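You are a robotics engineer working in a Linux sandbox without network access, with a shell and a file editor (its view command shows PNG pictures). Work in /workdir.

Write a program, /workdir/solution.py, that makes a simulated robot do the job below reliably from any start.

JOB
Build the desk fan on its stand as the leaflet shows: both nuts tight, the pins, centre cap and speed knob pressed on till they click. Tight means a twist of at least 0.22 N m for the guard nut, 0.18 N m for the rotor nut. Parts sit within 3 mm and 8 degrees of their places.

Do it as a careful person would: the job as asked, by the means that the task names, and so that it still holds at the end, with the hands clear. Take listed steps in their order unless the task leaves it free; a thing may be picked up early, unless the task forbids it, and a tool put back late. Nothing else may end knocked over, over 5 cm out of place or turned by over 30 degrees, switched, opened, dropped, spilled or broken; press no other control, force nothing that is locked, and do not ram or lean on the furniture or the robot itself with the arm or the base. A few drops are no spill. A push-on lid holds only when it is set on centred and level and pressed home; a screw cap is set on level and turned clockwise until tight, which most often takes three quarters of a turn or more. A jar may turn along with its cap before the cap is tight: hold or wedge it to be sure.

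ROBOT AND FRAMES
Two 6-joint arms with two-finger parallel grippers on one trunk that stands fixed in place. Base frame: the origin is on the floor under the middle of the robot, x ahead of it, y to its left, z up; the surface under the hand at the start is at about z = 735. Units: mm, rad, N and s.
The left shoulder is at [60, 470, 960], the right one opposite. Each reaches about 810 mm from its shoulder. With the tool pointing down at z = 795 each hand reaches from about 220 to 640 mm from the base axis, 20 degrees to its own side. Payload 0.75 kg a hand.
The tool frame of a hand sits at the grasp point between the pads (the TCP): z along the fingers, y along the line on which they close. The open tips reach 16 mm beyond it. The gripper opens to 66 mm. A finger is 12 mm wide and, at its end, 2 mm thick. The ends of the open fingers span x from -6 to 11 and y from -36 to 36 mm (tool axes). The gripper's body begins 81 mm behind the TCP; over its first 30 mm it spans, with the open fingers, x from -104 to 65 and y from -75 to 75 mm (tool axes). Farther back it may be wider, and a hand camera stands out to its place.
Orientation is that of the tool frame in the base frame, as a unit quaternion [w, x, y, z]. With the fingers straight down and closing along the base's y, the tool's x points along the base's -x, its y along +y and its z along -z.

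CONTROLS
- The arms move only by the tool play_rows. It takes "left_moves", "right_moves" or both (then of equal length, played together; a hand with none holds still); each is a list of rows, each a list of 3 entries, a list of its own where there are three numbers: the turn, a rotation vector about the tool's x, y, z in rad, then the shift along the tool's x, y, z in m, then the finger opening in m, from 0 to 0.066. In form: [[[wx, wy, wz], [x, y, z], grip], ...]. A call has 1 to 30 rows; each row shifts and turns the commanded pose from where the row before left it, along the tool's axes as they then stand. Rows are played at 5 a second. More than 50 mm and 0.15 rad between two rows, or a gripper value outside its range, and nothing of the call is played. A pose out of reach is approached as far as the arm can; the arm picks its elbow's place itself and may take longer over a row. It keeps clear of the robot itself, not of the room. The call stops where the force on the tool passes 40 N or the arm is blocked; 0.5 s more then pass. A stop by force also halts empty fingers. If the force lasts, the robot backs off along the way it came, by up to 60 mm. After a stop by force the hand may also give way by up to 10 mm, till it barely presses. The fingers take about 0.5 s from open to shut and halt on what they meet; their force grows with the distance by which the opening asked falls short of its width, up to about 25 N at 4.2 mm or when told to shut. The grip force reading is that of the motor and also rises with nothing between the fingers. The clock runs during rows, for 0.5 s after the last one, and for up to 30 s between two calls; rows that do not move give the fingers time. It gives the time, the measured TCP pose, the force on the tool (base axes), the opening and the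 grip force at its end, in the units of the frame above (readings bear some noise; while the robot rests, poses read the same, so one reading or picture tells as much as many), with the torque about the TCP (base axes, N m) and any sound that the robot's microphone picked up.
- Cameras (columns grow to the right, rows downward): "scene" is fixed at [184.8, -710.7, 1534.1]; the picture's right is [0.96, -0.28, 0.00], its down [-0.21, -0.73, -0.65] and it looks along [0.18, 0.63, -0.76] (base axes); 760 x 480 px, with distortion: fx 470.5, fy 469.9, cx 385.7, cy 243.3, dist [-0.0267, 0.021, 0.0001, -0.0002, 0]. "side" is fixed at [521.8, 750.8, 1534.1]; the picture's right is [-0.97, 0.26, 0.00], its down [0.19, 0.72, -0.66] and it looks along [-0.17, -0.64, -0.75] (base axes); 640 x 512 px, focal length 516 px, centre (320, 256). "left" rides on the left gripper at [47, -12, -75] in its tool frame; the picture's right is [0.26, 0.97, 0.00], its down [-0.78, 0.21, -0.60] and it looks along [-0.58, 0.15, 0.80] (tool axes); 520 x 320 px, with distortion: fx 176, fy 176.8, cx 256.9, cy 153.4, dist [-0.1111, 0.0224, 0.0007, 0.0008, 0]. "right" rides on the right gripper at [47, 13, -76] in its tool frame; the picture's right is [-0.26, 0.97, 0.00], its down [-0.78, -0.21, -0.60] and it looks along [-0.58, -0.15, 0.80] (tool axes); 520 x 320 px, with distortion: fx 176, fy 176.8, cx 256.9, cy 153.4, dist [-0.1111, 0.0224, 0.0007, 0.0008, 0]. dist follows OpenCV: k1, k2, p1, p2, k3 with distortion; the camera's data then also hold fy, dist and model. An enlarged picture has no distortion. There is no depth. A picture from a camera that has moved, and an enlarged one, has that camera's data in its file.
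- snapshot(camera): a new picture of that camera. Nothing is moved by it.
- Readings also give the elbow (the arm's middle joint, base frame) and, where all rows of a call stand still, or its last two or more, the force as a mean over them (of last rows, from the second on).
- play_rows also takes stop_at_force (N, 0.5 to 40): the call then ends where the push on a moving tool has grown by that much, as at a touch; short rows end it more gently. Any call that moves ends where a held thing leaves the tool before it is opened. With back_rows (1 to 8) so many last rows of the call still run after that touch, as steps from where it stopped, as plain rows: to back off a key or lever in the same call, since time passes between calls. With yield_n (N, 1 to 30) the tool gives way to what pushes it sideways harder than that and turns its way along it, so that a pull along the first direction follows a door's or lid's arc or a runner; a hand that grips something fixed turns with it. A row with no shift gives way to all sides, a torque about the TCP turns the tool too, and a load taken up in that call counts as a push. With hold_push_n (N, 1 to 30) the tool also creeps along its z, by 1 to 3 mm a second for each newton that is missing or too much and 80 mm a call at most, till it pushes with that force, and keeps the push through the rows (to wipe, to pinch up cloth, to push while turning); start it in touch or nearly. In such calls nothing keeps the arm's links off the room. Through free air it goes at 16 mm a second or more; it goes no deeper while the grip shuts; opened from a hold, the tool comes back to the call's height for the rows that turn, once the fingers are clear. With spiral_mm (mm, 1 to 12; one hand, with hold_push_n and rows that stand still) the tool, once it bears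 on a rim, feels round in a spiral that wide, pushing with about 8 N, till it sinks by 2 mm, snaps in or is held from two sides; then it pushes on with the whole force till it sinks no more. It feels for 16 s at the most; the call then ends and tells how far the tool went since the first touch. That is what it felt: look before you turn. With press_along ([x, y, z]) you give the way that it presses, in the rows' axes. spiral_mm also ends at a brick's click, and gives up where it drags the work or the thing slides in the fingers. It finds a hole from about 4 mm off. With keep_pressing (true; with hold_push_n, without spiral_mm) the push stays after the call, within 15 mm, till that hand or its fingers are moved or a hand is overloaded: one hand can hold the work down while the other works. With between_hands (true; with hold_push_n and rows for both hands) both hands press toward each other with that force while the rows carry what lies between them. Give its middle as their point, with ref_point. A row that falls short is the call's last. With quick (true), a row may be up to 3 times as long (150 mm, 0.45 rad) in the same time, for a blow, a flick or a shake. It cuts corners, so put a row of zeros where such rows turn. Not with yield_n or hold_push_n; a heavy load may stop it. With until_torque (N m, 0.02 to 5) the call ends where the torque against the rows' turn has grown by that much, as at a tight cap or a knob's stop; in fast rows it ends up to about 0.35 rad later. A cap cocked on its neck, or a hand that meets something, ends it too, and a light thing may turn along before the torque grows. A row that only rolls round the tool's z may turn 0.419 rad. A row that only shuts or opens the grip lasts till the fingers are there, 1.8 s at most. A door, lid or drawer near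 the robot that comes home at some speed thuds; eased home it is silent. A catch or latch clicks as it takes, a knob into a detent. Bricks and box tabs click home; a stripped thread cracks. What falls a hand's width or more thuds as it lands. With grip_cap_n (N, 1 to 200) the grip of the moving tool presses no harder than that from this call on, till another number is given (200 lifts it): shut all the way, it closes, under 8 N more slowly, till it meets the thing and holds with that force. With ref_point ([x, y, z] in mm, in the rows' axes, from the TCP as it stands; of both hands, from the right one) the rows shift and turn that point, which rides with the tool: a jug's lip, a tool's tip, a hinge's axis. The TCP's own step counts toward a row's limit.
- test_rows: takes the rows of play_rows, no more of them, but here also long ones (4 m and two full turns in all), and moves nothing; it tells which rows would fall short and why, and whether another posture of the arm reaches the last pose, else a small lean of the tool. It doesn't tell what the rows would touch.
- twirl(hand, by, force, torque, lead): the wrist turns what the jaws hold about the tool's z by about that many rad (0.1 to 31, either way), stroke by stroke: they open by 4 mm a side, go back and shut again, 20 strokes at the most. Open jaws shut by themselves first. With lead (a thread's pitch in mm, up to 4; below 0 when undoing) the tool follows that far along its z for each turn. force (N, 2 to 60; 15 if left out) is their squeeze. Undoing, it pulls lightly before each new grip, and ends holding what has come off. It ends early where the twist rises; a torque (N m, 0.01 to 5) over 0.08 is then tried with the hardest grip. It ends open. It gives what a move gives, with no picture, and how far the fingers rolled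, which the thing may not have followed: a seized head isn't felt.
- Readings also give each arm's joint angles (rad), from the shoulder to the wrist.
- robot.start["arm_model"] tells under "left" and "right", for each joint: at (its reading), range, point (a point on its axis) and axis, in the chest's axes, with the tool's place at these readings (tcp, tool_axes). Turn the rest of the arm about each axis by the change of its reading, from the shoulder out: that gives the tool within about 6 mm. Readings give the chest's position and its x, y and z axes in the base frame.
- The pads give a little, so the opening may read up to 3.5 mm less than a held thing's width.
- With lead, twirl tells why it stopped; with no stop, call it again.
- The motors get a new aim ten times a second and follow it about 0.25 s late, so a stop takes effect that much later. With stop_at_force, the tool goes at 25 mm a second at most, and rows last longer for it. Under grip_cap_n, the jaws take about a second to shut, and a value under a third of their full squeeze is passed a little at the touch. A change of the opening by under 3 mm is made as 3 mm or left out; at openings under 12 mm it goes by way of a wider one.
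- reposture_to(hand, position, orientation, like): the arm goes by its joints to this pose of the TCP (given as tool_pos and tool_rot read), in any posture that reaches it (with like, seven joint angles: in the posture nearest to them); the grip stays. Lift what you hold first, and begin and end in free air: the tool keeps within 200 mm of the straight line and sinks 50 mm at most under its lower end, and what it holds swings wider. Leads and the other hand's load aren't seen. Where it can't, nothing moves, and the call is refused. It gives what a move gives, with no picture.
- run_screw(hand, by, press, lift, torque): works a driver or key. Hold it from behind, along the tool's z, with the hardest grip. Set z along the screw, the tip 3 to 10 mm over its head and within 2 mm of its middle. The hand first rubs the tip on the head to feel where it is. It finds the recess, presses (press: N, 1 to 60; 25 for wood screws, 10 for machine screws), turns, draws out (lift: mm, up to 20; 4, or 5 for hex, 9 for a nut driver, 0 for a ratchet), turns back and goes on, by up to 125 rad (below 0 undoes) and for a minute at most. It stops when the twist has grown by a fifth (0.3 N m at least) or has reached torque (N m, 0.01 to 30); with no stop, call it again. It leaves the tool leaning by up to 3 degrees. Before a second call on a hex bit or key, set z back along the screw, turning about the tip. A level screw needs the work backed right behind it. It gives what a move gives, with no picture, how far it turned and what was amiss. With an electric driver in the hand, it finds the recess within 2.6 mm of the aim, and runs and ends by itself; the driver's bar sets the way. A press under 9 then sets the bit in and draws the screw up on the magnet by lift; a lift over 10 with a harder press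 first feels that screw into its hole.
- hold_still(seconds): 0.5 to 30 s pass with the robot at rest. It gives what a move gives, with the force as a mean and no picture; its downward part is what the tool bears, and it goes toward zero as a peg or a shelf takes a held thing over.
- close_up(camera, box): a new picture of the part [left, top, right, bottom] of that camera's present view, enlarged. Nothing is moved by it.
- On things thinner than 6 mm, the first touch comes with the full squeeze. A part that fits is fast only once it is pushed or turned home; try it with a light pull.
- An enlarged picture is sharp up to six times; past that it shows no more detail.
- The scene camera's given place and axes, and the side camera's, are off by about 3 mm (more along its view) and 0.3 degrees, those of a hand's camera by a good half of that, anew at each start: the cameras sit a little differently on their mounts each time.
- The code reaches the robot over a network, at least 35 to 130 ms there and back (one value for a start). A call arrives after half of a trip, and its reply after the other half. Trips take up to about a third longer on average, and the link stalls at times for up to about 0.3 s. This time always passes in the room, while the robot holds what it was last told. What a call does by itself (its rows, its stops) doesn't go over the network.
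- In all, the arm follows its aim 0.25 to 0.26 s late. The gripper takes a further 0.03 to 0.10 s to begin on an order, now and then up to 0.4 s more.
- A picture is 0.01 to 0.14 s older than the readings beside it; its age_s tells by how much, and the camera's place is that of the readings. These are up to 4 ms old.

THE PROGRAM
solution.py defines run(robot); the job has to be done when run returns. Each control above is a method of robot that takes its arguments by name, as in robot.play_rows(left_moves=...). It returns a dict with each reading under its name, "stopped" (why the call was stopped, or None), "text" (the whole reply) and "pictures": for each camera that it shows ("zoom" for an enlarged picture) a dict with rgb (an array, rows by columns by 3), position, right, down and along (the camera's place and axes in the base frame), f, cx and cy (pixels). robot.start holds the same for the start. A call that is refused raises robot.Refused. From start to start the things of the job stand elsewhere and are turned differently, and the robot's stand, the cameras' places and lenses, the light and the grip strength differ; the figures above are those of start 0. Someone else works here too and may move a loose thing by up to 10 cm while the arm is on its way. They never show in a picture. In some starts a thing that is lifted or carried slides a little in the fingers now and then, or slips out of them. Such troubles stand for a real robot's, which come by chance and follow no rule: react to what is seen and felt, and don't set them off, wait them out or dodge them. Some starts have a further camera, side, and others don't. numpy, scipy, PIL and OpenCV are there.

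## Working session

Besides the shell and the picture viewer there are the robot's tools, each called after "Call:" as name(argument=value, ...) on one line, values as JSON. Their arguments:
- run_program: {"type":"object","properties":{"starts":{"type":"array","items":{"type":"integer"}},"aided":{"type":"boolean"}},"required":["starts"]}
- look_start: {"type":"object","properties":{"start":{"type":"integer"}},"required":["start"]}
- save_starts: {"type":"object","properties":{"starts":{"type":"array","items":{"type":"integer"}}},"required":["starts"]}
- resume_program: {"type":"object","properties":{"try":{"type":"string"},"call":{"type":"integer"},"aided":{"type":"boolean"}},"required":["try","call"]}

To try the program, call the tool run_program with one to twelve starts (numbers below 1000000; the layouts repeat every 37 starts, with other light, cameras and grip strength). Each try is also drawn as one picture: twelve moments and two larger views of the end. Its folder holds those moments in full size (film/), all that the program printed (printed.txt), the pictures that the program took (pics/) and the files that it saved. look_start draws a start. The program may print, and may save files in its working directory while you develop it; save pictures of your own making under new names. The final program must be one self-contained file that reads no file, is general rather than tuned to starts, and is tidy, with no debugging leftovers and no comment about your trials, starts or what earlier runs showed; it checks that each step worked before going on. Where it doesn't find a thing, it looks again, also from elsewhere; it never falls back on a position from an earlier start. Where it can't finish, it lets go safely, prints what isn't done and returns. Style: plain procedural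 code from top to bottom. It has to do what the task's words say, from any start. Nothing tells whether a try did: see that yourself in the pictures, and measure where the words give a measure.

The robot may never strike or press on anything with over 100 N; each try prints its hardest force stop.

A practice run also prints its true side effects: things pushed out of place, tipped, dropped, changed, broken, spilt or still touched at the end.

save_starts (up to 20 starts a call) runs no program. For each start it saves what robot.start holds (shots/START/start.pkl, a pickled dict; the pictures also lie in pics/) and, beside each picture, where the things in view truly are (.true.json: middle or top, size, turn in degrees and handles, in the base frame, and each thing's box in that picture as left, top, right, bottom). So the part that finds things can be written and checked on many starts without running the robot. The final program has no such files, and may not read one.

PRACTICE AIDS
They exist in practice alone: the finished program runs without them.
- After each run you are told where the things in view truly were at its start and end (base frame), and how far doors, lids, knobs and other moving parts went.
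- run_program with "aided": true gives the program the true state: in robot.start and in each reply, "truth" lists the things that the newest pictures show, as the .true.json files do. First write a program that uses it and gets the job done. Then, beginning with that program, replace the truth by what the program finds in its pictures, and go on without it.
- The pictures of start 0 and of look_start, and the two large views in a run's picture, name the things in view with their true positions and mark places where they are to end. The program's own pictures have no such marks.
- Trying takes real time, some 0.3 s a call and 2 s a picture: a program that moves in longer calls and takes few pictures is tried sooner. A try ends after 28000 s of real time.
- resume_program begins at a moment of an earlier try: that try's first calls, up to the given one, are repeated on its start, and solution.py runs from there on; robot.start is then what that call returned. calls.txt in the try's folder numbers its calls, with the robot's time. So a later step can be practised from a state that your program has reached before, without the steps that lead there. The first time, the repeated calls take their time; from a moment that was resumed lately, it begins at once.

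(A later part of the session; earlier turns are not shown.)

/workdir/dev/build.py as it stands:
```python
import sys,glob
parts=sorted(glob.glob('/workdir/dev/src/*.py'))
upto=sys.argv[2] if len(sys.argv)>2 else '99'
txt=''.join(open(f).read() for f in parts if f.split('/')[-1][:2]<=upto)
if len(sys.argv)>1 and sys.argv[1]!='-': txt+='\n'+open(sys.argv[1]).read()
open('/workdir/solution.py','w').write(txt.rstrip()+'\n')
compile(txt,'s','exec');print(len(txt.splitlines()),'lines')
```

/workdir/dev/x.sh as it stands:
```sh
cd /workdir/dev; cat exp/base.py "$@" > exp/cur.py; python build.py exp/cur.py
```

```bash
cd /workdir && cat dev/src/70_handling.py dev/src/75_site.py dev/src/85_nuts.py
```

```text
# ---------------------------------------------------------------- taking parts and putting them down

def look_at_load(hand, name):
    """Looks how the part sits in the fingers now."""
    slips = [spread((mm, 0.1, mm), (deg / 4, deg, deg / 4)) for mm, deg in ((0.6, 1), (2.5, 5), (5, 14))]
    loosen(name, slips[0])
    return look(hand, name, *slips[1:], least=0.55)


def check_load(hand, name):
    if ARMS[hand]["width"] < 1 or not look_at_load(hand, name):
        raise Trouble(f"the {name} is not in the hand as it should be")


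def grasp(name, way):
    hand, grip = way["hand"], way["grip"]
    park(other_hand(hand))
    hover = max(35, corners_of(name)[:, 2].max() - apply(where(name) @ grip, TIP)[2] + 12)
    travel(hand, raised(where(name) @ grip, hover), way["opening"])
    loosen(name, on_top(1.5, 5 * (NODES[name]["kind"] in ("pin", "blade", "hub"))))
    found = look(hand, name, on_top(6, 20), least=0.58)
    doubtful = NODES[name]["parent"] is None and (not found or NODES[name]["kind"] == "pin" and found["match"] < 0.88)
    shifted = doubtful and search_near(hand, name, 8, found["match"] + 0.1 if found else 0.72)
    if shifted or not found:
        if not shifted and name != "stand":
            del NODES[name]
        raise Trouble(f"the {name} is not where it was")
    slide_to(hand, raised(where(name) @ grip, hover - 22), 8, rest=1)
    look(hand, name, on_top(6, 20))
    slide_to(hand, where(name) @ grip, 5)
    settle(hand, where(name) @ grip, (1.2, 1.2, 1.5), TIP)
    if set_fingers(hand, 0, 4)["stopped"]:
        set_fingers(hand, 0, 4)
    say("grip", name, ARMS[hand]["width"], gap(where(hand), where(name) @ grip)[:3])  # dev
    if not -7 < ARMS[hand]["width"] - way["width"] < 2 or ARMS[hand]["width"] < 1:
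        raise Trouble(f"the fingers did not close on the {name}")
    hang(name, hand)
    loosen(name, spread((0.7, 2, 0.4), (2, 1, 3)))


def take(name, way):
    grasp(name, way)
    slide_to(way["hand"], raised(where(way["hand"]), 28), 7, rest=1)
    check_load(way["hand"], name)


def draw_up(hand, rise):
    follow(hand, column(hand, where(hand), rise)[1:] or [ARMS[hand]["q"]], rest=1)


def let_go(hand, name, parent, by=10):
    """Opens the fingers by so much and draws the hand up from the part, which stays with parent."""
    set_fingers(hand, min(ARMS[hand]["width"] + by, 66), 3)
    hang(name, parent)
    loosen(name, spread(1.2, 2))
    rebase(hand)
    draw_up(hand, max(corners_of(name)[:, 2].max() - apply(where(hand), TIP)[2], 0) + 22)


def put_down(hand, name, X):
    travel(hand, raised(X @ inv(NODES[name]["pose"]), 18))
    look_at_load(hand, name)
    for _ in range(4):
        slide_to(hand, raised(X @ inv(NODES[name]["pose"]), -1.5), 4, rest=1)
        if where(name)[2, 3] - X[2, 3] < 0.7:
            break
    let_go(hand, name, None)
    rest_on_table(name)
    look(hand, name, on_top(6, 20))


def fetch(name, goals, rise, straight=False):
    """Gets the part into a hand that can take it to one of the goals, by way of the table if need be."""
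    for k in range(4):
        way = plan(name, goals, rise, straight, relay=RELAY * (1 + k))
        say("PLAN", name, way["hand"], "cost %.2f" % way["cost"], way["final"], way["goal"][:3, 3].round(), "tilt", (np.arccos(-np.array([(where(name) @ way["grip"])[2, 2], (way["goal"] @ way["grip"])[2, 2]])) / DEG).round())  # dev
        if way["cost"] == np.inf:
            break
        take(name, way)
        if way["final"]:
            return way
        put_down(way["hand"], name, way["goal"])
    raise Trouble(f"no way to bring the {name} to its place")


# ---------------------------------------------------------------- a place to build in

POST, LUG = (0, -112.1), 100.0
# kind: its height on the stand
SEATS = {"knob": 19.7, "rear guard": 94.6, "guard nut": 98.3, "spacer": 110.8, "hub": 120.9, "blade": 125,
         "cover": 139.2, "rotor nut": 153.8, "front guard": 134.3, "pin": 145.3, "cap": 195.3}


def seats_for(kind):
    """Every pose, in the stand's frame, that a part of this kind may have on the fan."""
    quarters = np.array([upright(yaw=k * PI / 2) for k in range(4)])
    spins = np.array([upright(z=SEATS[kind], yaw=k * PI / 12) for k in range(24)])
    if kind == "pin":
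        return (quarters[:, None] @ upright(yaw=PI / 4) @ upright(LUG) @ spins).reshape(-1, 4, 4)
    if kind in ROUND:
        return upright(*POST) @ spins if kind == "knob" else spins
    return quarters @ upright(17 * (kind == "blade"), 0, SEATS[kind])


def reach_costs(points, tilts=TILTS, rise=35):
    """For each hand, how awkward it is to bring the fingertips to the points."""
    return np.array([np.min([arm_cost(hand, pointing(points + (0, 0, 15), np.arctan2(*(points - SHOULDER[hand]).T[1::-1]),
                                                     tilt * DEG), rise) for tilt in tilts], 0) for hand in HANDS])


def loose_parts():
    return [name for name in parts() if NODES[name]["parent"] is None and name not in ("stand", "rack")]


def stages_to(sites):
    """The poses through which the stand slides to each of the sites."""
    here = where("stand")
    turns = wrap(np.arctan2(sites[:, 1, 0], sites[:, 0, 0]) - yaw_of(here))
    return np.array([frame(here[:3, 3] + share * (sites - here)[:, :3, 3], about_z(yaw_of(here) + share * turns))
                     for share in np.arange(1, 7) / 6])


def handover_costs(sites):
    """For the fan at each site, how awkward the best spot is at which one hand can leave a part for the other, with
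    the left or with the right one pointing straight down."""
    roomy = cv2.distanceTransform(JOB.ground, cv2.DIST_L2, 3)[::25, ::25] > 45
    spots = np.c_[GRID[::25, ::25][roomy], np.full(roomy.sum(), JOB.table)]
    cost = reach_costs(spots, (0,)) + reach_costs(spots, TILTS[:4])[::-1]
    spots, cost = spots[cost.min(0) < np.inf], cost[:, None, cost.min(0) < np.inf]
    wrists = [spots + 100 * unit((SHOULDER[hand] - spots) * (1, 1, 0)) for hand in HANDS]
    room = np.min([norm(sites[:, None, :3, 3] - points, axis=2) for points in [spots, *wrists]], 0)
    x, y = np.moveaxis(np.linalg.inv(sites)[:, :2] @ np.c_[spots, np.ones(len(spots))].T, 1, 0)
    blocked = (room < 130) | (abs(x) < 110) & (abs(y + 35) < 145)
    return RELAY + np.where(blocked, np.inf, cost + 0.04 * np.maximum(175 - room, 0)).min(2, initial=15)


def site_costs(sites):
    """How hard it is to build the fan with its stand at each of these poses."""
    def at(x, y, z):
        return (sites @ (x, y, z, 1))[:, :3]

    placing = {"knob": reach_costs(at(*POST, 25), (0, 15)), "guard nut": 3 * reach_costs(at(0, 0, 102), (0,), 110),
               "rotor nut": 3 * reach_costs(at(0, 0, 158), (0,), 50)}
    for k, (pin, blade) in enumerate(zip(names_of("pin"), names_of("blade"))):
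        lug = np.array([sites @ upright(yaw=(k + 0.5) * PI / 2) @ tips_at((LUG, 0, 150), turn, -45 * DEG)
                        for turn in (-0.3, 0, 0.3)])
        slot = np.array([sites @ upright(yaw=k * PI / 2) @ tips_at((17, 0, 143), 0, tilt * DEG) for tilt in (-15, -28)])
        placing[pin] = np.array([arm_cost(hand, lug, 45).min(0) for hand in HANDS])
        placing[blade] = np.minimum([arm_cost(hand, slot, 45).min(0) for hand in HANDS],
                                    reach_costs(at(*about_z(k * PI / 2) @ (17, 0, 143)), (0,), 45))
    on_shaft, handover = 1.5 * reach_costs(at(0, 0, 130), rise=80), handover_costs(sites)
    total, back = 0, np.linalg.inv(stages_to(sites))
    for name in loose_parts():
        kind, outline = NODES[name]["kind"], apply(where(name), skin_of(shape_of(name))[::8])
        taking = np.minimum(reach_costs(outline.mean(0, keepdims=True)), 99)
        near = back[:, :, :2] @ np.c_[outline, np.ones(len(outline))].T
        under = ((abs(near[:, :, 0]) < 80) & (abs(near[:, :, 1] + 35) < 113)).any((0, 2))
        beside = norm(near[-1].mean(-1), axis=1) < 165 * (kind not in ("knob", "rear guard"))
        in_the_way = (under | beside) * RELAY * (4 if kind.endswith("guard") else 1)
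        passing = handover if kind in TIGHT else handover[::-1] * (3 if kind.endswith("guard") else 1)
        fetching = np.maximum(np.minimum(taking - taking.min(), passing), in_the_way)
        total = total + (placing.get(name, on_shaft) + fetching).min(0)
    return total


def choose_site():
    """Where the stand should be: where it is, unless another place is much easier."""
    here = where("stand")
    x, y, yaw = np.mgrid[JOB.edge + 55:600:20, -280:281:20, 0:2 * PI - 0.01:PI / 12].reshape(3, -1)
    sites = frame(np.c_[x, y, 0 * x + JOB.table], about_z(yaw))
    free = JOB.ground.copy()
    if "rack" in NODES:
        cv2.fillConvexPoly(free, footprint(SHAPES["rack"], where("rack")), 0)
    foot = stages_to(sites)[1:, :, :2] @ np.c_[SHAPES["stand"]["edges"][:20, :3], np.ones(20)].T
    u, v = np.moveaxis(np.clip(np.int32(foot - CORNER[:, None]), 0, (CELL * CELLS - 1)[:, None]), 2, 0)
    sites = np.r_[[here], sites[(cv2.distanceTransform(free, cv2.DIST_L2, 3)[u, v] > 12).all((0, 2))]]
    cost = site_costs(sites) + 4 * (np.arange(len(sites)) > 0) + 0.003 * norm((sites - here)[:, :3, 3], axis=1)
    cost += 0.5 * norm((sites - here)[:, :3, 0], axis=1)
    grips, _, _, taking = taking_costs("stand", standing("stand"))
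    best = np.argsort(cost)[:300]
    sliding = np.array([arm_cost(hand, stages_to(sites[best])[:, :, None] @ grips, 20).max(0) for hand in HANDS]) + taking
    choice = best[np.argmin(cost[best] + sliding.min((0, 2)) * (best > 0))]
    say("SITE", here[:2, 3], round(yaw_of(here) / DEG), "->", sites[choice][:2, 3], round(yaw_of(sites[choice]) / DEG), "cost", np.array([cost[choice], cost[0], cost.min()]), sliding.min((0, 2))[best == choice])  # dev
    return sites[choice], choice > 0


def in_the_way(name, planned, margin):
    """Whether the part stands where the planned things are to be, or could not be taken from beside the fan."""
    skin = apply(where(name), skin_of(shape_of(name)))
    swept = np.concatenate([skin * (1, 1, 0) + (0, 0, JOB.table + z) for z in (10, 100, 115, 135)])
    if min(distances(shape, apply(inv(X), swept)).min() for shape, X in planned) < margin:
        return True
    later = taking_costs(name, standing(name, "stand") + planned[:3])[3].min()
    return later > max(taking_costs(name, standing(name))[3].min() + 1, 1.8)


def make_room(names, planned, margin):
    """Puts aside those of the parts that are in the way of the planned things."""
    site = JOB.planned[0][1]
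    for name in sorted(names, key=lambda n: norm(where(n)[:3, 3] - site[:3, 3])):
        if in_the_way(name, planned, margin):
            kind = NODES[name]["kind"]
            way = plan(name, site @ seats_for(kind), 60, kind in TIGHT, aside=True)
            say("ASIDE", name, way["hand"], "cost %.2f" % way["cost"], way["goal"][:3, 3].round())  # dev
            if way["cost"] < np.inf:
                take(name, way)
                put_down(way["hand"], name, way["goal"])


def plan_fan(site):
    JOB.planned = [(SHAPES["stand"], site)] + [(SHAPES[kind], site @ seats_for(kind)[0])
                                               for kind in ("rear guard", "front guard")]


def slide_stand(site):
    """The stand is too heavy for one hand to carry, so it slides over the table, pulled up a little."""
    grips, widths, openings, taking = taking_costs("stand", standing("stand"))
    sliding = np.array([arm_cost(hand, stages_to(site[None])[:, :, None] @ grips, 20).max(0) for hand in HANDS])
    if (taking + sliding).min() == np.inf:
        raise Trouble("no way to slide the stand")
    h, _, g = np.unravel_index((taking + sliding).argmin(), taking.shape)
    hand = HANDS[h]
    grasp("stand", {"hand": hand, "grip": grips[g], "width": widths[g], "opening": openings[g]})
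    for _ in range(4):
        poses = [raised(X @ grips[g], 7) for X in between(where("stand"), site, 5)]
        stopped = lead(hand, path_through(hand, poses), rest=2)["stopped"]
        if not stopped or ARMS[hand]["width"] < widths[g] - 7:
            break
    state(hand, "slid")  # dev
    bear(hand, 0)
    set_fingers(hand, openings[g], 3)
    let_go(hand, "stand", None, 0)
    loosen("stand", spread((4, 4, 4), (3, 3, 6)))
    rest_on_table("stand")
    look_at_fan([*fixed_cameras(), hand])


def place_stand():
    site, elsewhere = choose_site()
    for _ in range(3 * elsewhere):
        plan_fan(site)
        JOB.planned += [(SHAPES["stand"], X) for X in stages_to(site[None])[:, 0]]
        make_room(loose_parts(), JOB.planned[:1] * 3 + JOB.planned[3:], 15)
        slide_stand(site)
        say("SLID", gap(where("stand"), site))  # dev
        if norm(gap(where("stand"), site) * [1, 1, 0, 0, 0, 100]) < 14:
            break
    plan_fan(where("stand"))


# ---------------------------------------------------------------- the nuts

STROKE = 2.85  # the wrist rolls from so far on one side to so far on the other


def rolled(hand):
    return -SIDE[hand] * ARMS[hand]["q"][5]


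def roll(hand, by, step, **options):
    """Rolls the wrist, clockwise seen from the hand. Gives whether it was stopped."""
    arm, n = ARMS[hand], int(np.ceil(abs(by) / step + 1e-6))
    for k in range(0, n, 30):
        rows = [[[0, 0, by / n], [0, 0, 0], arm["opening"] / 1000]] * min(30, n - k)
        reply = JOB.robot.play_rows(**{hand + "_moves": rows}, **options)
        take_readings(reply)
        arm["aim"] = arm["q"] if reply["stopped"] else arm["aim"] - np.eye(6)[5] * SIDE[hand] * by / n * len(rows)
        if reply["stopped"]:
            return True
    return False


def regrip(hand, name):
    """Opens, rolls back, looks how high the nut stands and takes it anew."""
    width, height, _ = GRIPS[name]
    bear(hand, 0)
    set_fingers(hand, width + 12)
    hang(name, "stand")
    rebase(hand)
    roll(hand, -STROKE - rolled(hand), 0.41)
    rebase(hand)
    loosen(name, spread((0.5, 0.5, 2), 0.5))
    look_at_fan([hand, *fixed_cameras()], name)
    say("NUT", rel(name), rel("stand", None))  # dev
    for _ in range(2):
        T = where("stand") @ tips_at((0, 0, height_of(name) + height), 0, 0) @ frame((2.5, 0, 0))
        T = T @ upright(yaw=yaw_of(inv(T) @ where(hand)))
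        if settle(hand, T, (1.2, 1.5, 1.2)):
            break
    set_fingers(hand, 0, 3)
    say("regrip", gap(where(hand), T)[:3], ARMS[hand]["width"])  # dev
    hang(name, hand)
    if ARMS[hand]["width"] < width - 8:
        raise Trouble(f"the fingers did not close on the {name}")


def tighten(hand, name, force):
    """Turns the nut on in small steps, and presses on it so that the stand does not turn along. The twist that is
    asked allows for the wrist's friction; it counts only while the fingertips are clear of what is under the nut."""
    bear(hand, force, (0, 0, TIP[2]))
    for _ in range(20):
        roll(hand, 0.03, 0.015)
        say("twist", round(-ARMS[hand]["twist"], 2), round(height_of(name), 1))  # dev
        if -ARMS[hand]["twist"] > TIGHT[name] + 0.16:
            return height_of(name) + GRIPS[name][1] > SEATS[name]
    return False


def screw_on(name):
    force = 11
    if name in mounted():
        way = plan(name, where(name)[None], 20, True, relay=np.inf)
        hand = way["hand"]
        grasp(name, way)
    else:
        hand, seat = bring(name)
        enter(hand, name, seat, FITS[name][1])
    for _ in range(20):
        step, torque = (0.1, 0.1) if height_of(name) < SEATS[name] + 2.2 else (0.35, 0.2)
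        push_to(hand, raised(where(hand), -2.5))
        stopped = roll(hand, STROKE - rolled(hand), step, until_torque=torque)
        say("stroke", round(rolled(hand), 2), stopped)  # dev
        regrip(hand, name)
        if stopped and height_of(name) < SEATS[name] + 1.2:
            if tighten(hand, name, force):
                release(hand, name)
                return check_seat(hand, name)
            force = min(force + 3, 20)
            regrip(hand, name)
    raise Trouble(f"the {name} does not get tight")
```

```bash
cd /workdir && cat dev/src/80_mounting.py dev/src/90_job.py dev/exp/base.py dev/exp/none.py
```

```text
# ---------------------------------------------------------------- mounting a part

# kind: the part that takes it, and its heights on the stand where it meets something narrow
FITS = {"knob": ("stand", 28.2), "rear guard": ("stand", 97.7), "guard nut": ("stand", 109.5),
        "spacer": ("stand", 167, 136.4), "hub": ("stand", 167, 136.4), "blade": ("hub", 138.9),
        "cover": ("stand", 167, 155), "rotor nut": ("stand", 167), "front guard": ("rear guard", 139),
        "pin": ("front guard", 158.8), "cap": ("front guard", 201.3)}
FIRMLY = (7, 11, 15, 19, 23, 27, 30, 33)  # N
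IN_THE_GRIP = {"knob": FIRMLY[:5], "cap": FIRMLY[:5], "pin": FIRMLY[:1]}  # what they bear without slipping


def fan_for(kind):
    """The stand's frame as the part that takes this kind shows it."""
    base = FITS[kind][0]
    return where(base) @ upright(z=-SEATS.get(base, 0))


def height_of(name):
    return (inv(fan_for(NODES[name]["kind"])) @ where(name))[2, 3]


def open_seats(name):
    kind = NODES[name]["kind"]
    seats = seats_for(kind)
    for other in mounted():
        if other != name and NODES[other]["kind"] == kind:
            seats = seats[norm((fan_for(kind) @ seats - where(other))[:, :3, 3], axis=1) > 12]
    return seats


def tool_for(name, seat, height):
    """The tool's pose that holds the part over its seat, at this height on the stand."""
    return fan_for(NODES[name]["kind"]) @ raised(seat, height - seat[2, 3]) @ inv(NODES[name]["pose"])


def look_at_fan(cameras, *names):
    """Looks how the stand has shifted, and at these parts."""
    loosen("stand", on_top(1, 0.5))
    guard = [name for name in mounted() if name in ("rear guard", "front guard")][-1:]
    for last in (False, True):
        found = [look(camera, "stand", on_top(4, 4), on_top(10, 15), least=0.66) for camera in cameras]
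        if any(found) or last or not any(search_near(c, "stand", 45, 0.68) for c in cameras if c not in HANDS):
            break
    for camera, name in itertools.product(cameras, dict.fromkeys(guard + list(names))):
        if name != "stand":
            look(camera, name, *[] if any(found) else [on_top(2, 1.5)])


def nearest_seat(name):
    seats = open_seats(name)
    misses = fan_for(NODES[name]["kind"]) @ seats - where(name)
    return seats[norm(misses[:, :3] * [30, 30, 30, 1], axis=(1, 2)).argmin()]


def off_seat(name):
    """How far the part is from the nearest seat: mm sideways, mm too high, and degrees."""
    miss = inv(fan_for(NODES[name]["kind"]) @ nearest_seat(name)) @ where(name)
    angle = lean_of(miss) if NODES[name]["kind"] in ROUND else norm(rotvec(miss))
    return norm(miss[:2, 3]), miss[2, 3], angle / DEG


def suppose_in_place(name, parent):
    """For a part that has left the fingers at its place: it most likely stands in there."""
    kind = NODES[name]["kind"]
    base = FITS[kind][0]
    put_node(name, base, inv(where(base)) @ fan_for(kind) @ raised(nearest_seat(name), 3), spread((1, 1, 3), 3))
    hang(name, parent)


def bring(name):
    """Fetches the part and holds it over its place. Gives the hand and the seat."""
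    kind = NODES[name]["kind"]
    (base, gate, *_), seats = FITS[kind], open_seats(name)
    way = fetch(name, fan_for(kind) @ seats, gate - SEATS[kind] + 22, kind in TIGHT)
    hand, seat = way["hand"], seats[way["index"]]
    for rise in (max(25, 160 - gate) if kind != "knob" else 25, 0):
        above = column(hand, tool_for(name, seat, gate + 18), rise)
        if not above:
            raise Trouble(f"out of the {hand} arm's reach")
        travel(hand, true_tool(hand, above[-1]))
        check_load(hand, name)
        look_at_fan([*fixed_cameras(), hand], base, name)
    return hand, seat


def line_up(hand, name, seat, gate):
    """Holds the part just over its way in."""
    if height_of(name) < gate + 3:
        slide_to(hand, raised(where(hand), gate + 9 - height_of(name)), 4)
    slide_to(hand, tool_for(name, seat, gate + 6), 5, rest=1)
    check_load(hand, name)
    look_at_fan([hand], FITS[NODES[name]["kind"]][0])
    ok = settle(hand, tool_for(name, seat, gate + 2.5), (0.6, 1.2, 0.8), NODES[name]["pose"][:3, 3])
    say("lined up", ok, rel(name))  # dev


def press_down(hand, name, forces, height):
    press(hand, NODES[name]["pose"][:3, 3], forces, height_of(name) - height)


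def feel_round(hand):
    """Feels in a spiral for the way in."""
    arm, down = ARMS[hand], (-where(hand)[2, :3]).tolist()
    if not send(hand, [arm["aim"]] * 5, hold_push_n=8, spiral_mm=3, press_along=down)["stopped"]:
        send(hand, [arm["aim"]] * 8, hold_push_n=1, press_along=down)
        arm["aim"] = arm["q"] + SAG


def enter(hand, name, seat, gate):
    """Gets the part past a narrow place."""
    inside = max(gate - 2.5, seat[2, 3] + 1.5)
    for _ in range(4):
        line_up(hand, name, seat, gate)
        push_to(hand, tool_for(name, seat, max(gate - 5.5, seat[2, 3] - 2)), 2)
        say("pushed", rel(name))  # dev
        press_down(hand, name, (4,), inside)
        if height_of(name) > inside and not JOB.clicks:
            feel_round(hand)
            say("spiral", rel(name))  # dev
            press_down(hand, name, (4,), inside)
        if JOB.clicks:
            return
        check_load(hand, name)
        look_at_fan([hand], FITS[NODES[name]["kind"]][0])
        aside, _, angle = off_seat(name)
        say("load", rel(name), np.array(off_seat(name)))  # dev
        if height_of(name) < inside + 0.5 and aside < 3 and angle < 9:
            return
    raise Trouble(f"the {name} does not go in")


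def release(hand, name):
    bear(hand, 0)
    let_go(hand, name, FITS[NODES[name]["kind"]][0])
    if off_seat(name)[1] < -2:
        suppose_in_place(name, NODES[name]["parent"])


def check_seat(hand, name):
    """Looks whether the part sits as it should, unless a click or its twist has shown that. One that has yet to click
    only has to stand in its place."""
    kind = NODES[name]["kind"]
    base = FITS[kind][0]
    loosen(name, spread((0.5, 0.5, 2), 1))
    look_at_fan([*fixed_cameras(), hand], base)
    found = [look(camera, name, spread(3, 6)) for camera in (hand, *fixed_cameras())]
    say("DONE", rel(name), np.array(off_seat(name)), [bool(f) for f in found])  # dev
    allowed = (3, 9, 12) if kind in CLICKING else (2.4, 1.8, 6.5)
    if not (JOB.clicks or kind in TIGHT or any(found) and (np.abs(off_seat(name)) < allowed).all()):
        hang(name, None)
        raise Trouble(f"the {name} does not sit right")
    if JOB.clicks or kind not in CLICKING:
        seat = inv(where(base)) @ fan_for(kind) @ nearest_seat(name)
        pin_down(name, base, seat, spread((0.4, 0.4, 1), (0.7, 0.7, 1e3 if kind in ROUND else 1.5)))


def top_of(name):
    return frame(apply(where(name), (0, 0, shape_of(name)["edges"][:, 2].max())))


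def press_home(name):
    """Presses on the middle of the part with the shut fingertips."""
    touches = np.array([pointing((0, 0, 0), turn * PI / 12, tilt * DEG) @ frame(-NAIL)
                        for turn in range(24) for tilt in TILTS])
    cost = holding_costs(top_of(name)[None], touches, np.zeros(len(touches)), standing(name), 20)
    cost += np.array([[[0.7 * is_parked(hand)]] for hand in HANDS])
    if cost.min() == np.inf:
        raise Trouble(f"no way to press on the {name}")
    h, _, g = np.unravel_index(cost.argmin(), cost.shape)
    hand, touch = HANDS[h], touches[g]
    say("PLAN press", hand, "cost %.2f" % cost.min(), np.arccos(-touch[2, 2]) / DEG)  # dev
    park(other_hand(hand))
    travel(hand, raised(top_of(name) @ touch, 20), 0)
    look_at_fan([hand], name)
    slide_to(hand, raised(top_of(name) @ touch, 3.5), 5)
    settle(hand, raised(top_of(name) @ touch, 3.5), (0.9, 1.5, 3), NAIL)
    push_to(hand, raised(top_of(name) @ touch, -2))
    say("down", apply(where(hand), NAIL) - top_of(name)[:3, 3])  # dev
    press(hand, NAIL, FIRMLY, off_seat(name)[1] + 6)
    bear(hand, 0)
    draw_up(hand, 30)
    loosen(name, spread((0, 0, 4), 2))
    return hand


def put_on(name):
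    kind = NODES[name]["kind"]
    hand, seat = bring(name)
    for gate in FITS[kind][1:]:
        if gate == FITS[kind][1] or height_of(name) > gate - 2.5:
            enter(hand, name, seat, gate)
    if not JOB.clicks and (kind in CLICKING or height_of(name) > SEATS[kind] + 1.2):
        push_to(hand, tool_for(name, seat, SEATS[kind] - 1))
        say("down", rel(name))  # dev
        press_down(hand, name, IN_THE_GRIP.get(kind, (3, 7)), SEATS[kind] + (-2.5 if kind in CLICKING else 0.7))
    if kind == "front guard":  # its lugs have to lie right over those of the rear guard
        settle(hand, tool_for(name, seat, SEATS[kind] + 1), (0.6, 1, 0.4), NODES[name]["pose"][:3, 3])
    if kind == "pin" and not JOB.clicks and height_of(name) > SEATS[kind] + 5.5:  # it may stand on the lower lug
        feel_round(hand)
        say("spiral", rel(name))  # dev
    release(hand, name)
    check_seat(hand, name)
    for _ in range(2):
        if kind in CLICKING and not JOB.clicks:
            check_seat(press_home(name), name)
    if kind in CLICKING and not JOB.clicks:
        hang(name, None)
        raise Trouble(f"the {name} did not click")


# ---------------------------------------------------------------- when a step fails

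def is_fast(name):
    """Whether the part cannot be lifted off where it is."""
    if name in TIGHT:
        aside, high, _ = off_seat(name)
        return aside < 6 and -6 < high < 7.5
    return name == "stand" or JOB.clicks > 0


def is_at_its_place(name):
    return FITS[NODES[name]["kind"]][0] in ["stand", *mounted()] and off_seat(name)[0] < 15


def set_down(hand, name):
    """Puts what the hand holds on the nearest free spot of the table, or just over it if the fingers stand out."""
    spots, detour = free_spots(name)
    grip, things = inv(NODES[name]["pose"]), standing(name) + JOB.planned
    reach = arm_cost(hand, spots @ grip, 35)
    nearest = np.argsort(reach + detour)[:200]
    for lift in (0, 3, 6, 10, 16):
        for spot in raised(spots[nearest[reach[nearest] < np.inf]], lift):
            if arm_cost(hand, spot @ grip, 35) < np.inf and crowding(
                    hand, spot @ grip, min(ARMS[hand]["width"] + 12, 66), obstacles(hand, things), 35) < 6:
                return put_down(hand, name, spot)
    raise Trouble(f"no room to put the {name} down")


def free_hands():
    """Sets down what the hands still hold and draws them back."""
    for hand in HANDS:
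        name = held_by(hand)
        bear(hand, 0)
        if name and not is_fast(name) and ARMS[hand]["width"] > 1:
            draw_up(hand, 40)
            if ARMS[hand]["width"] > 1:
                set_down(hand, name)
        name = held_by(hand)
        set_fingers(hand, min(ARMS[hand]["width"] + 12, 66), 3)
        if name and is_fast(name):
            hang(name, None if name == "stand" else FITS[NODES[name]["kind"]][0])
        elif name and is_at_its_place(name):
            suppose_in_place(name, None)
        elif name:
            del NODES[name]
        if not is_parked(hand):
            draw_up(hand, 60)
    for hand in HANDS:
        park(hand)


def take_stock():
    """Looks whether the stand and the parts on the table are where they were, and searches for those that are not."""
    look_at_fan(fixed_cameras())
    gone = [name for name in loose_parts() if where(name)[2, 3] < JOB.table + 15
            and not any(look(camera, name, least=0.65) for camera in fixed_cameras())]
    gone += [name for name in STEPS if name not in NODES]
    say("GONE", gone)  # dev
    missing = find(gone) if gone else []
    say("MISSING", missing)  # dev


def attempt(step, name):
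    """Does the step; after any trouble it clears the hands, looks around and begins the step anew."""
    last, JOB.clicks = None, 0
    for _ in range(6):
        try:
            if last:
                free_hands()
            if last and JOB.ground is not None:
                take_stock()
            return step(name)
        except (Trouble, JOB.robot.Refused) as trouble:
            say("TROUBLE", trouble)  # dev
            last = trouble
            JOB.tried += [(hand, where(hand)) for hand in HANDS]
    raise Trouble(last)


# ---------------------------------------------------------------- the job

STEPS = [name for kind in ("stand", *SEATS) for name in names_of(kind)]  # the leaflet's order


def carry_out(name):
    if name == "stand":
        if JOB.ground is None:
            survey()
            checkpoint("survey")  # dev
        return place_stand()
    if name not in NODES and find([name]):
        raise Trouble(f"could not find the {name}")
    if JOB.clicks:
        return suppose_in_place(name, FITS[NODES[name]["kind"]][0])
    if name == "rear guard":
        plan_fan(where("stand"))
        make_room([other for other in loose_parts() if other != name], JOB.planned, 25)
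    (screw_on if name in TIGHT else put_on)(name)


def run(robot):
    begin(robot)
    for done, name in enumerate(STEPS):
        try:
            say("=====", name)  # dev
            attempt(carry_out, name)
            checkpoint(name)  # dev
        except Trouble as trouble:
            print(f"Stopped because {trouble}. Not done: {', '.join(STEPS[done:])}.")
            break
    else:
        print("The fan is built.")
    try:
        free_hands()
    except (Trouble, robot.Refused) as trouble:
        print(f"The hands could not be drawn back: {trouble}.")
import gzip, pickle, traceback, os, time
np.set_printoptions(precision=2,suppress=True,linewidth=200)
DEV=SimpleNamespace(n=0,log=open('log.txt','w'),data=[],t=0.0,calls=0,hand=None,real=time.time())
def say(*a):
    print('%6.1f c%d'%(DEV.t,DEV.calls),*a,file=DEV.log,flush=True)
def drawn(view, items, screen=None, text=None):
    im=view['rgb'][:,:,::-1].astype(np.float32);im=np.ascontiguousarray(np.clip(im*np.clip(110/im.mean(),1,2.5),0,255).astype(np.uint8))
    for k,(shape,X) in enumerate(items):
        m=sample(shape,X,view,screen,5.0,900)
        if not len(m['w']): continue
        uv,n,J=imaged(m,X,view);off,cl=nearest_edges(view,uv,n,2.5)
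        for p,ok in zip(uv,(cl>0.5)&(abs(off)<1.3)):
            cv2.circle(im,tuple(int(v) for v in np.round(p*16)),12,(0,255,0) if ok else (0,0,255),-1,cv2.LINE_AA,4)
    if text: cv2.putText(im,text,(3,14),0,0.5,(0,255,255),1)
    return im
def seen(name,view,shape,found,screen,good,X):
    DEV.n+=1;g=gap(X,found['pose'])
    txt='%03d %s %s m%.2f n%d s%.0f %s'%(DEV.n,view['camera'],name,found['match'],found['count'],found['surprise'],'' if good else 'BAD')
    say('  see',txt,g[:3].round(1),(g[3:]/DEG).round(1))
    cv2.imwrite('v%03d.jpg'%DEV.n,drawn(view,[(shape,found['pose'])],screen,txt),[1,85])
    if view['camera'] in HANDS: DEV.data.append(dict(n=DEV.n,name=name,cam=view['camera'],q=ARMS[view['camera']]['q'].copy(),rel=inv(view['pose'])@found['pose'],R=view['pose'][:3,:3],info=found['info'],good=good,parent=NODES[name]['parent'],match=found['match']))
def photo(camera,p,size=30,text=''):
    v=zoom(camera,np.array([p],float),size)
    if v is not None:
        DEV.n+=1;cv2.imwrite('v%03d.jpg'%DEV.n,drawn(v,[],None,'%03d %s'%(DEV.n,text)),[1,85]);say('  photo',DEV.n,camera,text)
class Spy:
    def __init__(s,r): s.r=r;s.start=r.start;s.Refused=r.Refused
    def __getattr__(s,k):
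        def f(**kw):
            r=getattr(s.r,k)(**kw);DEV.calls+=1
            if 'time' in r:
                DEV.t=r['time']
                extra=[l for l in r['text'].split('\n') if not l.startswith(('stop','time:','left_','right_','chest','left joints allow','right joints allow'))]
                if extra or r.get('stopped'): say('  <',k,r.get('stopped'),extra)
            return r
        return f
KIND={'fan stand':'stand','brass spacer':'spacer','rotor hub':'hub','fan blade':'blade','hub cover':'cover','guard pin':'pin'}
def true_pose(t):
    k=KIND.get(t['name'],t['name']);X=upright(*t['centre'][:2],735,t['yaw']*DEG)
    if k=='stand': X=X@upright(0,35)
    if k=='blade': X=X@upright(-29,0)
    if k=='pin': X=X@frame((0,0,6.45),rot((0,PI/2,0)))
    return k,X
def from_truth(truth):
    n={}
    for t in truth:
        k,X=true_pose(t);n[k]=n.get(k,0)+1
        add_node(k+(' %d'%n[k] if k in('blade','pin') else ''),None,X,spread((2,2,0.1),(0.05,0.05,0.01 if k in ROUND and k!='pin' else 3)),kind=k)
job_run=run
def main(robot): job_run(robot)
def run(robot):
    try: main(Spy(robot))
    except Exception: print(traceback.format_exc().strip().split("\n")[-1][:150]);say(traceback.format_exc())
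    say('end; real',round(time.time()-DEV.real))
    pickle.dump((DEV.data,NODES,JOB.cov,ARMS,CAMERAS and {k:{a:b for a,b in v.items() if a in('pose','f','dist','centre','size')} for k,v in CAMERAS.items()}),open('state.pkl','wb'))
def checkpoint(tag):
    cams={k:{a:b for a,b in v.items() if a in('pose','f','dist','centre','size')} for k,v in CAMERAS.items()}
    job={k:v for k,v in vars(JOB).items() if k!='robot'}
    with gzip.open('ck_%s.pkl.gz'%tag.replace(' ','_'),'wb') as f: pickle.dump((NODES,ARMS,cams,job,DEV.calls,DEV.t),f)
    say('CHECKPOINT',tag,'real',round(time.time()-DEV.real))
def restore(robot,path):
    n,a,c,job,DEV.calls,DEV.t=pickle.load(gzip.open(path));NODES.update(n);ARMS.update(a);CAMERAS.update(c);vars(JOB).update(job);JOB.robot=robot
def azimuth(hand,p): return np.arctan2(*(np.array(p)-SHOULDER[hand])[1::-1])
def state(h,tag=''):
    a=ARMS[h];say(tag,'tip',apply(where(h),TIP).round(1),'w',a['width'],'F',a['force'],'pre',gap(tool_at(h,a['q']),tool_at(h,a['aim']-SAG))[:3].round(1))
def rel(name,other='stand'):
    g=inv(where(other))@where(name);return '%s rel %s %s'%(name,g[:3,3],(rotvec(g)/DEG).round(1))
```

Call:
resume_program(try="028_start41", call=1212, aided=true)

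```text
start 41: the program ran to its end; ended at 1368 s after 424 calls; force stops 0; side effects: none; picture: runs/030_start41/film.png
truly, at the start (base frame, mm): fan stand middle [500.0, 28.0, 818.0], turned 95.0 degrees; rear guard middle [672.0, 306.0, 757.0], turned -103.0 degrees; brass spacer middle [314.0, -28.0, 740.0], turned -163.0 degrees; rotor hub middle [300.0, 203.0, 744.0], turned -81.0 degrees; fan blade middle [291.0, -183.0, 748.0], turned 80.0 degrees; fan blade middle [386.0, -191.0, 748.0], turned -117.0 degrees; fan blade middle [301.0, -273.0, 748.0], turned 104.0 degrees; fan blade middle [327.0, 49.0, 748.0], turned -128.0 degrees; hub cover middle [394.0, 169.0, 742.0], turned -167.0 degrees; front guard middle [542.0, -205.0, 768.0], turned -179.0 degrees; guard nut middle [320.0, 130.0, 741.0], turned -90.0 degrees; rotor nut middle [275.0, 423.0, 745.0], turned 71.0 degrees; guard pin middle [469.0, -334.0, 742.0], turned -42.0 degrees; guard pin middle [327.0, -343.0, 742.0], turned -26.0 degrees; guard pin middle [402.0, -260.0, 742.0], turned 114.0 degrees; guard pin middle [346.0, -97.0, 742.0], turned 10.0 degrees
truly, at the end (base frame, mm): fan stand middle [404.0, 122.0, 818.0], turned 74.0 degrees; rear guard middle [371.0, 132.0, 852.0], turned 164.0 degrees; brass spacer middle [371.0, 131.0, 851.0], turned -103.0 degrees; rotor hub middle [371.0, 132.0, 865.0], turned -110.0 degrees; fan blade middle [329.0, 151.0, 873.0], turned 161.0 degrees; fan blade middle [352.0, 90.0, 873.0], turned -109.0 degrees; fan blade middle [391.0, 173.0, 873.0], turned 71.0 degrees; fan blade middle [412.0, 111.0, 873.0], turned -21.0 degrees; hub cover middle [371.0, 131.0, 881.0], turned 63.0 degrees; front guard middle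 [370.0, 133.0, 904.0], turned 164.0 degrees; guard nut middle [371.0, 132.0, 839.0], turned -94.0 degrees; rotor nut middle [371.0, 132.0, 899.0], turned 25.0 degrees; guard pin middle [419.0, 45.0, 880.0], turned -73.0 degrees; guard pin middle [322.0, 220.0, 880.0], turned 118.0 degrees; guard pin middle [283.0, 84.0, 880.0], turned -138.0 degrees; guard pin middle [458.0, 181.0, 880.0], turned 49.0 degrees
solution.py:1625: RuntimeWarning: invalid value encountered in arccos
  say("PLAN", name, way["hand"], "cost %.2f" % way["cost"], way["final"], way["goal"][:3, 3].round(), "tilt", (np.arccos(-np.array([(where(name) @ way["grip"])[2, 2], (way["goal"] @ way["grip"])[2, 2]])) / DEG).round())  # dev
```

```bash
cd /workdir && cat runs/030_start41/printed.txt; grep -v "  see" runs/030_start41/log.txt | cut -c1-190 | head -120
```

```text
solution.py:1625: RuntimeWarning: invalid value encountered in arccos
  say("PLAN", name, way["hand"], "cost %.2f" % way["cost"], way["final"], way["goal"][:3, 3].round(), "tilt", (np.arccos(-np.array([(where(name) @ way["grip"])[2, 2], (way["goal"] @ way["grip"])[2, 2]])) / DEG).round())  # dev
 983.2 c1212 ===== pin 1
 983.2 c1212 PLAN pin 1 right cost 2.79 True [420.  44. 881.] tilt [36. 54.]
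1004.6 c1218 grip pin 1 11.2 [-0.92 -0.07  1.  ]
1024.3 c1252 lined up False pin 1 rel [-69.3  -69.76 160.2 ] [ 0.  -0.2 29.9]
1025.9 c1253 pushed pin 1 rel [-68.07 -70.5  158.17] [-0.3 -0.3 29.7]
1027.0 c1254 bear 4 [2.6 4.  6.9] [-1.18 -2.37 -5.99]
1027.0 c1257 load pin 1 rel [-69.06 -69.91 152.34] [-0.7  2.8 30.4] [0.15 6.87 2.67]
1029.3 c1258 down pin 1 rel [-67.16 -68.73 151.45] [ 0.6 -0.8 29.5]
1030.7 c1259 bear 7 [ 7.3  5.6 11.3] [-0.41 -0.45 -1.19]
1034.9 c1271 DONE pin 1 rel [-68.81 -69.4  150.07] [ 0.2  0.  30.3] [0.57 4.64 0.21] [True, False, False]
1034.9 c1271 PLAN press right cost 0.49 27.999999999999993
1048.3 c1283 down [0.14 1.73 1.07]
1049.7 c1284 bear 7 [-0.8 -1.9 11.8] [-0.67 -1.16 -1.39]
1050.9 c1285 bear 11 [ 0.1  1.7 13.5] [-0.63 -2.95 -2.21]
1052.0 c1286   < play_rows None ['heard: snap']
1052.0 c1286 bear 15 [ 4.5  7.7 19.3] [-1.53 -4.14 -5.81]
1055.6 c1297 DONE pin 1 rel [-70.82 -69.72 145.14] [-1.1  3.1 30.7] [ 1.22 -0.28  3.11] [True, True, False]
1055.6 c1297 CHECKPOINT pin 1 real 1453
1055.6 c1297 ===== pin 2
1055.6 c1297 PLAN pin 2 right cost 3.39 True [282.  81. 880.] tilt [36. 54.]
1073.8 c1304 grip pin 2 11.2 [ 0.46 -0.1  -0.28]
1089.8 c1333 lined up True pin 2 rel [-68.24  71.85 161.73] [ -0.2  -0.  -30.7]
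1091.6 c1334 pushed pin 2 rel [-68.26  72.06 155.98] [ -0.    0.1 -30.1]
1091.6 c1337 load pin 2 rel [-68.38  71.64 155.99] [  0.1   1.1 -29.8] [ 0.44 10.61  1.01]
1093.9 c1338 down pin 2 rel [-67.49  71.26 152.25] [  0.1  -0.3 -30.4]
1095.0 c1339 bear 7 [-0.1  2.   9.2] [-0.81 -1.34 -2.06]
1099.1 c1351 DONE pin 2 rel [-69.06  71.62 149.71] [  1.    2.6 -30.7] [0.53 4.34 2.69] [True, True, False]
1099.1 c1351 PLAN press right cost 0.19 15.000000000000018
1112.9 c1362 down [0.11 1.67 0.99]
1114.9 c1363 bear 7 [-1.6 -3.5 13.9] [ 0.21 -0.69 -0.4 ]
1116.0 c1364   < play_rows None ['heard: snap']
1116.0 c1364 bear 11 [ 1.   5.  16.9] [-0.22 -0.82 -4.77]
1119.0 c1375 DONE pin 2 rel [-69.46  71.87 144.89] [  0.3   2.2 -31.5] [ 0.75 -0.49  2.07] [True, True, False]
1119.0 c1375 CHECKPOINT pin 2 real 1612
1119.0 c1375 ===== pin 3
1119.0 c1375 PLAN pin 3 right cost 6.78 False [ 324. -165.  741.] tilt [18. 18.]
1138.6 c1381 grip pin 3 11.6 [-1.19 -0.17 -0.08]
1149.9 c1389 PLAN pin 3 left cost 3.19 True [321. 217. 880.] tilt [36. 55.]
1162.9 c1393 SEARCH pin 3 left 0.8631287836221966 66.0 [ 0.3  -0.47 -0.09 -0.   -0.   -0.  ]
1169.6 c1399 grip pin 3 11.6 [-0.27  0.46  0.49]
1193.3 c1434 lined up False pin 3 rel [ 73.34  70.18 160.56] [  -0.2    0.5 -150.6]
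1194.9 c1435 pushed pin 3 rel [ 72.21  69.8  152.54] [  -0.3    0.6 -150.7]
1194.9 c1438 load pin 3 rel [ 71.74  69.89 152.64] [  -0.6    0.6 -150.4] [1.06 7.53 0.49]
1197.0 c1439 down pin 3 rel [ 70.24  69.22 148.37] [  -1.6   -0.  -150.7]
1198.2 c1440 bear 7 [-2.4 -1.7 13.4] [-0.43  0.12 -0.42]
1202.1 c1452 DONE pin 3 rel [ 71.78  70.43 149.04] [   2.    -0.3 -151.6] [0.78 3.93 1.63] [True, True, True]
1202.1 c1452 PLAN press left cost 0.01 0.0
1214.1 c1459 down [2.29 0.32 0.3 ]
1215.1 c1460 bear 7 [ 0.1 -1.1 13. ] [ 0.2  0.3 -0.1]
1216.0 c1461 bear 11 [-0.9  0.9 16.1] [ 0.84  0.87 -0.29]
1217.0 c1462   < play_rows None ['heard: snap']
1217.0 c1462 bear 15 [ 1.9 -0.8 15.2] [ 0.86  1.53 -4.05]
1219.5 c1473 DONE pin 3 rel [ 72.52  70.21 145.17] [  -2.6    2.7 -151.3] [0.28 0.07 2.6 ] [True, True, True]
1219.5 c1473 CHECKPOINT pin 3 real 1829
1219.5 c1473 ===== pin 4
1219.5 c1473 PLAN pin 4 right cost 4.57 False [ 349. -114.  741.] tilt [nan  0.]
1239.1 c1481 grip pin 4 11.6 [ 1.1  -0.28  0.54]
1249.9 c1489 PLAN pin 4 left cost 2.85 True [458. 178. 880.] tilt [36. 55.]
1262.5 c1496 grip pin 4 11.6 [ 0.35 -0.17 -1.06]
1285.0 c1530 lined up False pin 4 rel [ 71.26 -72.38 161.84] [  0.4   0.3 149.3]
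1286.8 c1531 pushed pin 4 rel [ 71.46 -71.76 153.84] [ -0.1   0.2 149.4]
1286.8 c1534 load pin 4 rel [ 70.92 -71.   154.04] [  2.9  -0.6 149.6] [0.06 8.92 2.03]
1289.1 c1535 down pin 4 rel [ 70.36 -70.88 149.17] [  1.5  -0.3 149.5]
1290.4 c1536 bear 7 [-5.6 -0.6 13.2] [-0.33  0.76 -1.44]
1294.5 c1548 DONE pin 4 rel [ 71.23 -70.95 148.95] [  2.2   1.  148.8] [0.31 3.84 1.6 ] [True, True, True]
1294.5 c1548 PLAN press left cost 0.01 0.0
1305.3 c1555 down [ 1.28 -0.13  0.3 ]
1306.5 c1556 bear 7 [-0.4  0.  11.6] [-0.31  0.35 -0.08]
1307.4 c1557 bear 11 [ 0.2  0.7 17.3] [-0.9   0.38 -0.28]
1308.4 c1558   < play_rows None ['heard: snap']
1308.4 c1558 bear 15 [ 4.5 -2.9 17.1] [-1.09  0.34 -4.45]
1311.3 c1569 DONE pin 4 rel [ 70.99 -70.63 144.45] [  2.1  -0.5 148.8] [ 0.34 -0.67  1.47] [True, True, True]
1311.3 c1569 CHECKPOINT pin 4 real 2051
1311.3 c1569 ===== cap
1311.3 c1569 PLAN cap left cost 0.50 True [370. 130. 930.] tilt [15. 15.]
1323.6 c1575 grip cap 36.4 [ 0.09 -0.73  0.78]
1344.7 c1609 lined up False cap rel [  0.02  -0.33 204.39] [ -0.   -0.5 164.2]
1346.5 c1610 pushed cap rel [  1.56   1.05 196.55] [ -0.   -0.2 164.3]
1346.5 c1613 load cap rel [  1.22   0.76 196.78] [ -0.1  -0.2 164.1] [0.25 1.49 0.29]
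1348.5 c1614 down cap rel [  1.05   0.39 196.58] [  0.1  -0.1 164.4]
1349.6 c1615 bear 7 [ 0.4 -0.7  9.6] [-0.29  0.51 -0.09]
1350.6 c1616 bear 11 [ 4.  -4.  12.6] [-0.33  0.52 -0.09]
1351.5 c1617 bear 15 [-1.4 -0.6 14.5] [-0.46  0.74 -0.59]
1352.5 c1618   < play_rows None ['heard: snap']
1352.5 c1618 bear 19 [ 4.9 -5.2 17.6] [-0.73  0.57 -1.69]
1356.8 c1630 DONE cap rel [  1.19   0.72 195.49] [  0.   -0.5 164.7] [0.17 0.21 0.41] [True, True, True]
1356.8 c1630 CHECKPOINT cap real 2173
1368.1 c1636 end; real 2179
```

View /workdir/runs/030_start41/film.png

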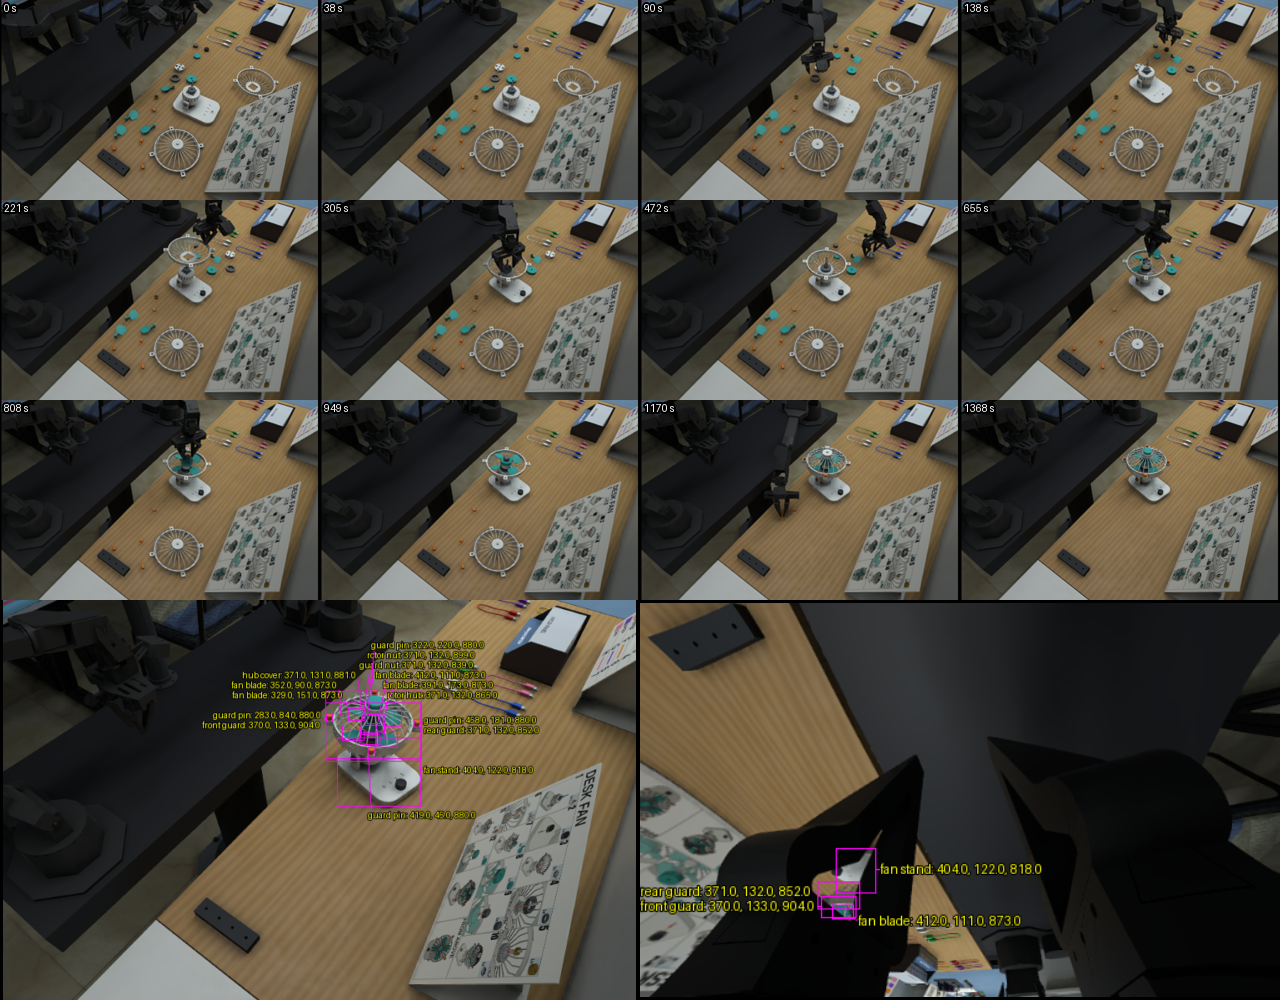

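```bash
cd /workdir && ls runs | tail -20; cp -r dev/src dev/src_030; dev/x.sh exp/none.py; cat dev/T dev/S dev/stat.py
```

```text
027_start7
027_start8
027_start9
028_start10
028_start12
028_start14
028_start17
028_start18
028_start37
028_start38
028_start41
028_start42
028_start43
028_start7
028_start9
029_start0
029_start3
029_start5
029_start8
030_start41
2275 lines
#!/bin/bash
# T run: troubles per start
for d in /workdir/runs/$1_start*; do echo "## $(basename $d) $(tail -1 $d/log.txt | cut -c1-40) $(grep -v -e Warning -e '# dev' $d/printed.txt | head -1 | cut -c1-90)"
awk '/=====/{s=$4" "$5} /TROUBLE|SEARCH|SITE|ASIDE|thud|crack|passed its limit|blocked|MISSING ..[a-z]/{print "  ["s"]",$0}' $d/log.txt | sed 's/; the commanded pose.*//; s/  */ /g' | cut -c1-${W:-150} | head -${N:-14}; done
#!/bin/bash
# S start from n: compact log
W=170 /workdir/dev/G $1 "${2:-SITE}" 3000 | sed 's/^ *[0-9.]* c[0-9]* //' | paste -sd' ' | sed 's/ \(=====\|PLAN\|ASIDE\|grip\|lined\|pushed\|bear\|spiral\|load\|DONE\|TROUBLE\|GONE\|  <\|NUT\|stroke\|  more\|twist\|down\)/\n\1/g' | cut -c1-190 | head -${3:-70}
import sys,glob,re,collections
R=collections.defaultdict(list)
for d in sorted(glob.glob('/workdir/runs/%s_start*'%sys.argv[1]),key=lambda p:int(p.split('start')[1])):
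    txt=open(d+'/log.txt').read();parts=re.split(r'\n *([0-9.]+) c\d+ ===== ','\n'+txt)
    for k in range(1,len(parts),2):
        name=parts[k+1].split('\n')[0].rstrip(' 1234');b=parts[k+1]
        ts=re.findall(r'\n *([0-9.]+) c\d+ ',b);dt=float(ts[-1])-float(parts[k]) if ts else 0
        s=''
        for l in b.split('\n'):
            if ' lined up ' in l: s+='L' if 'True' in l else 'l'
            elif ' spiral ' in l: s+='@'
            elif ' TROUBLE' in l: s+='!'
            elif ' PLAN ' in l and 'False' in l: s+='r'
            elif ' ASIDE ' in l: s+='a'
            elif 'snap' in l: s+='c'+re.search(r'bear (\d+)|$',b[b.index(l):]).group(0)[5:]
        R[name].append('%s:%s/%d'%(d.split('start')[1],s,dt))
for n,v in R.items(): print(n,' '.join(v))
```

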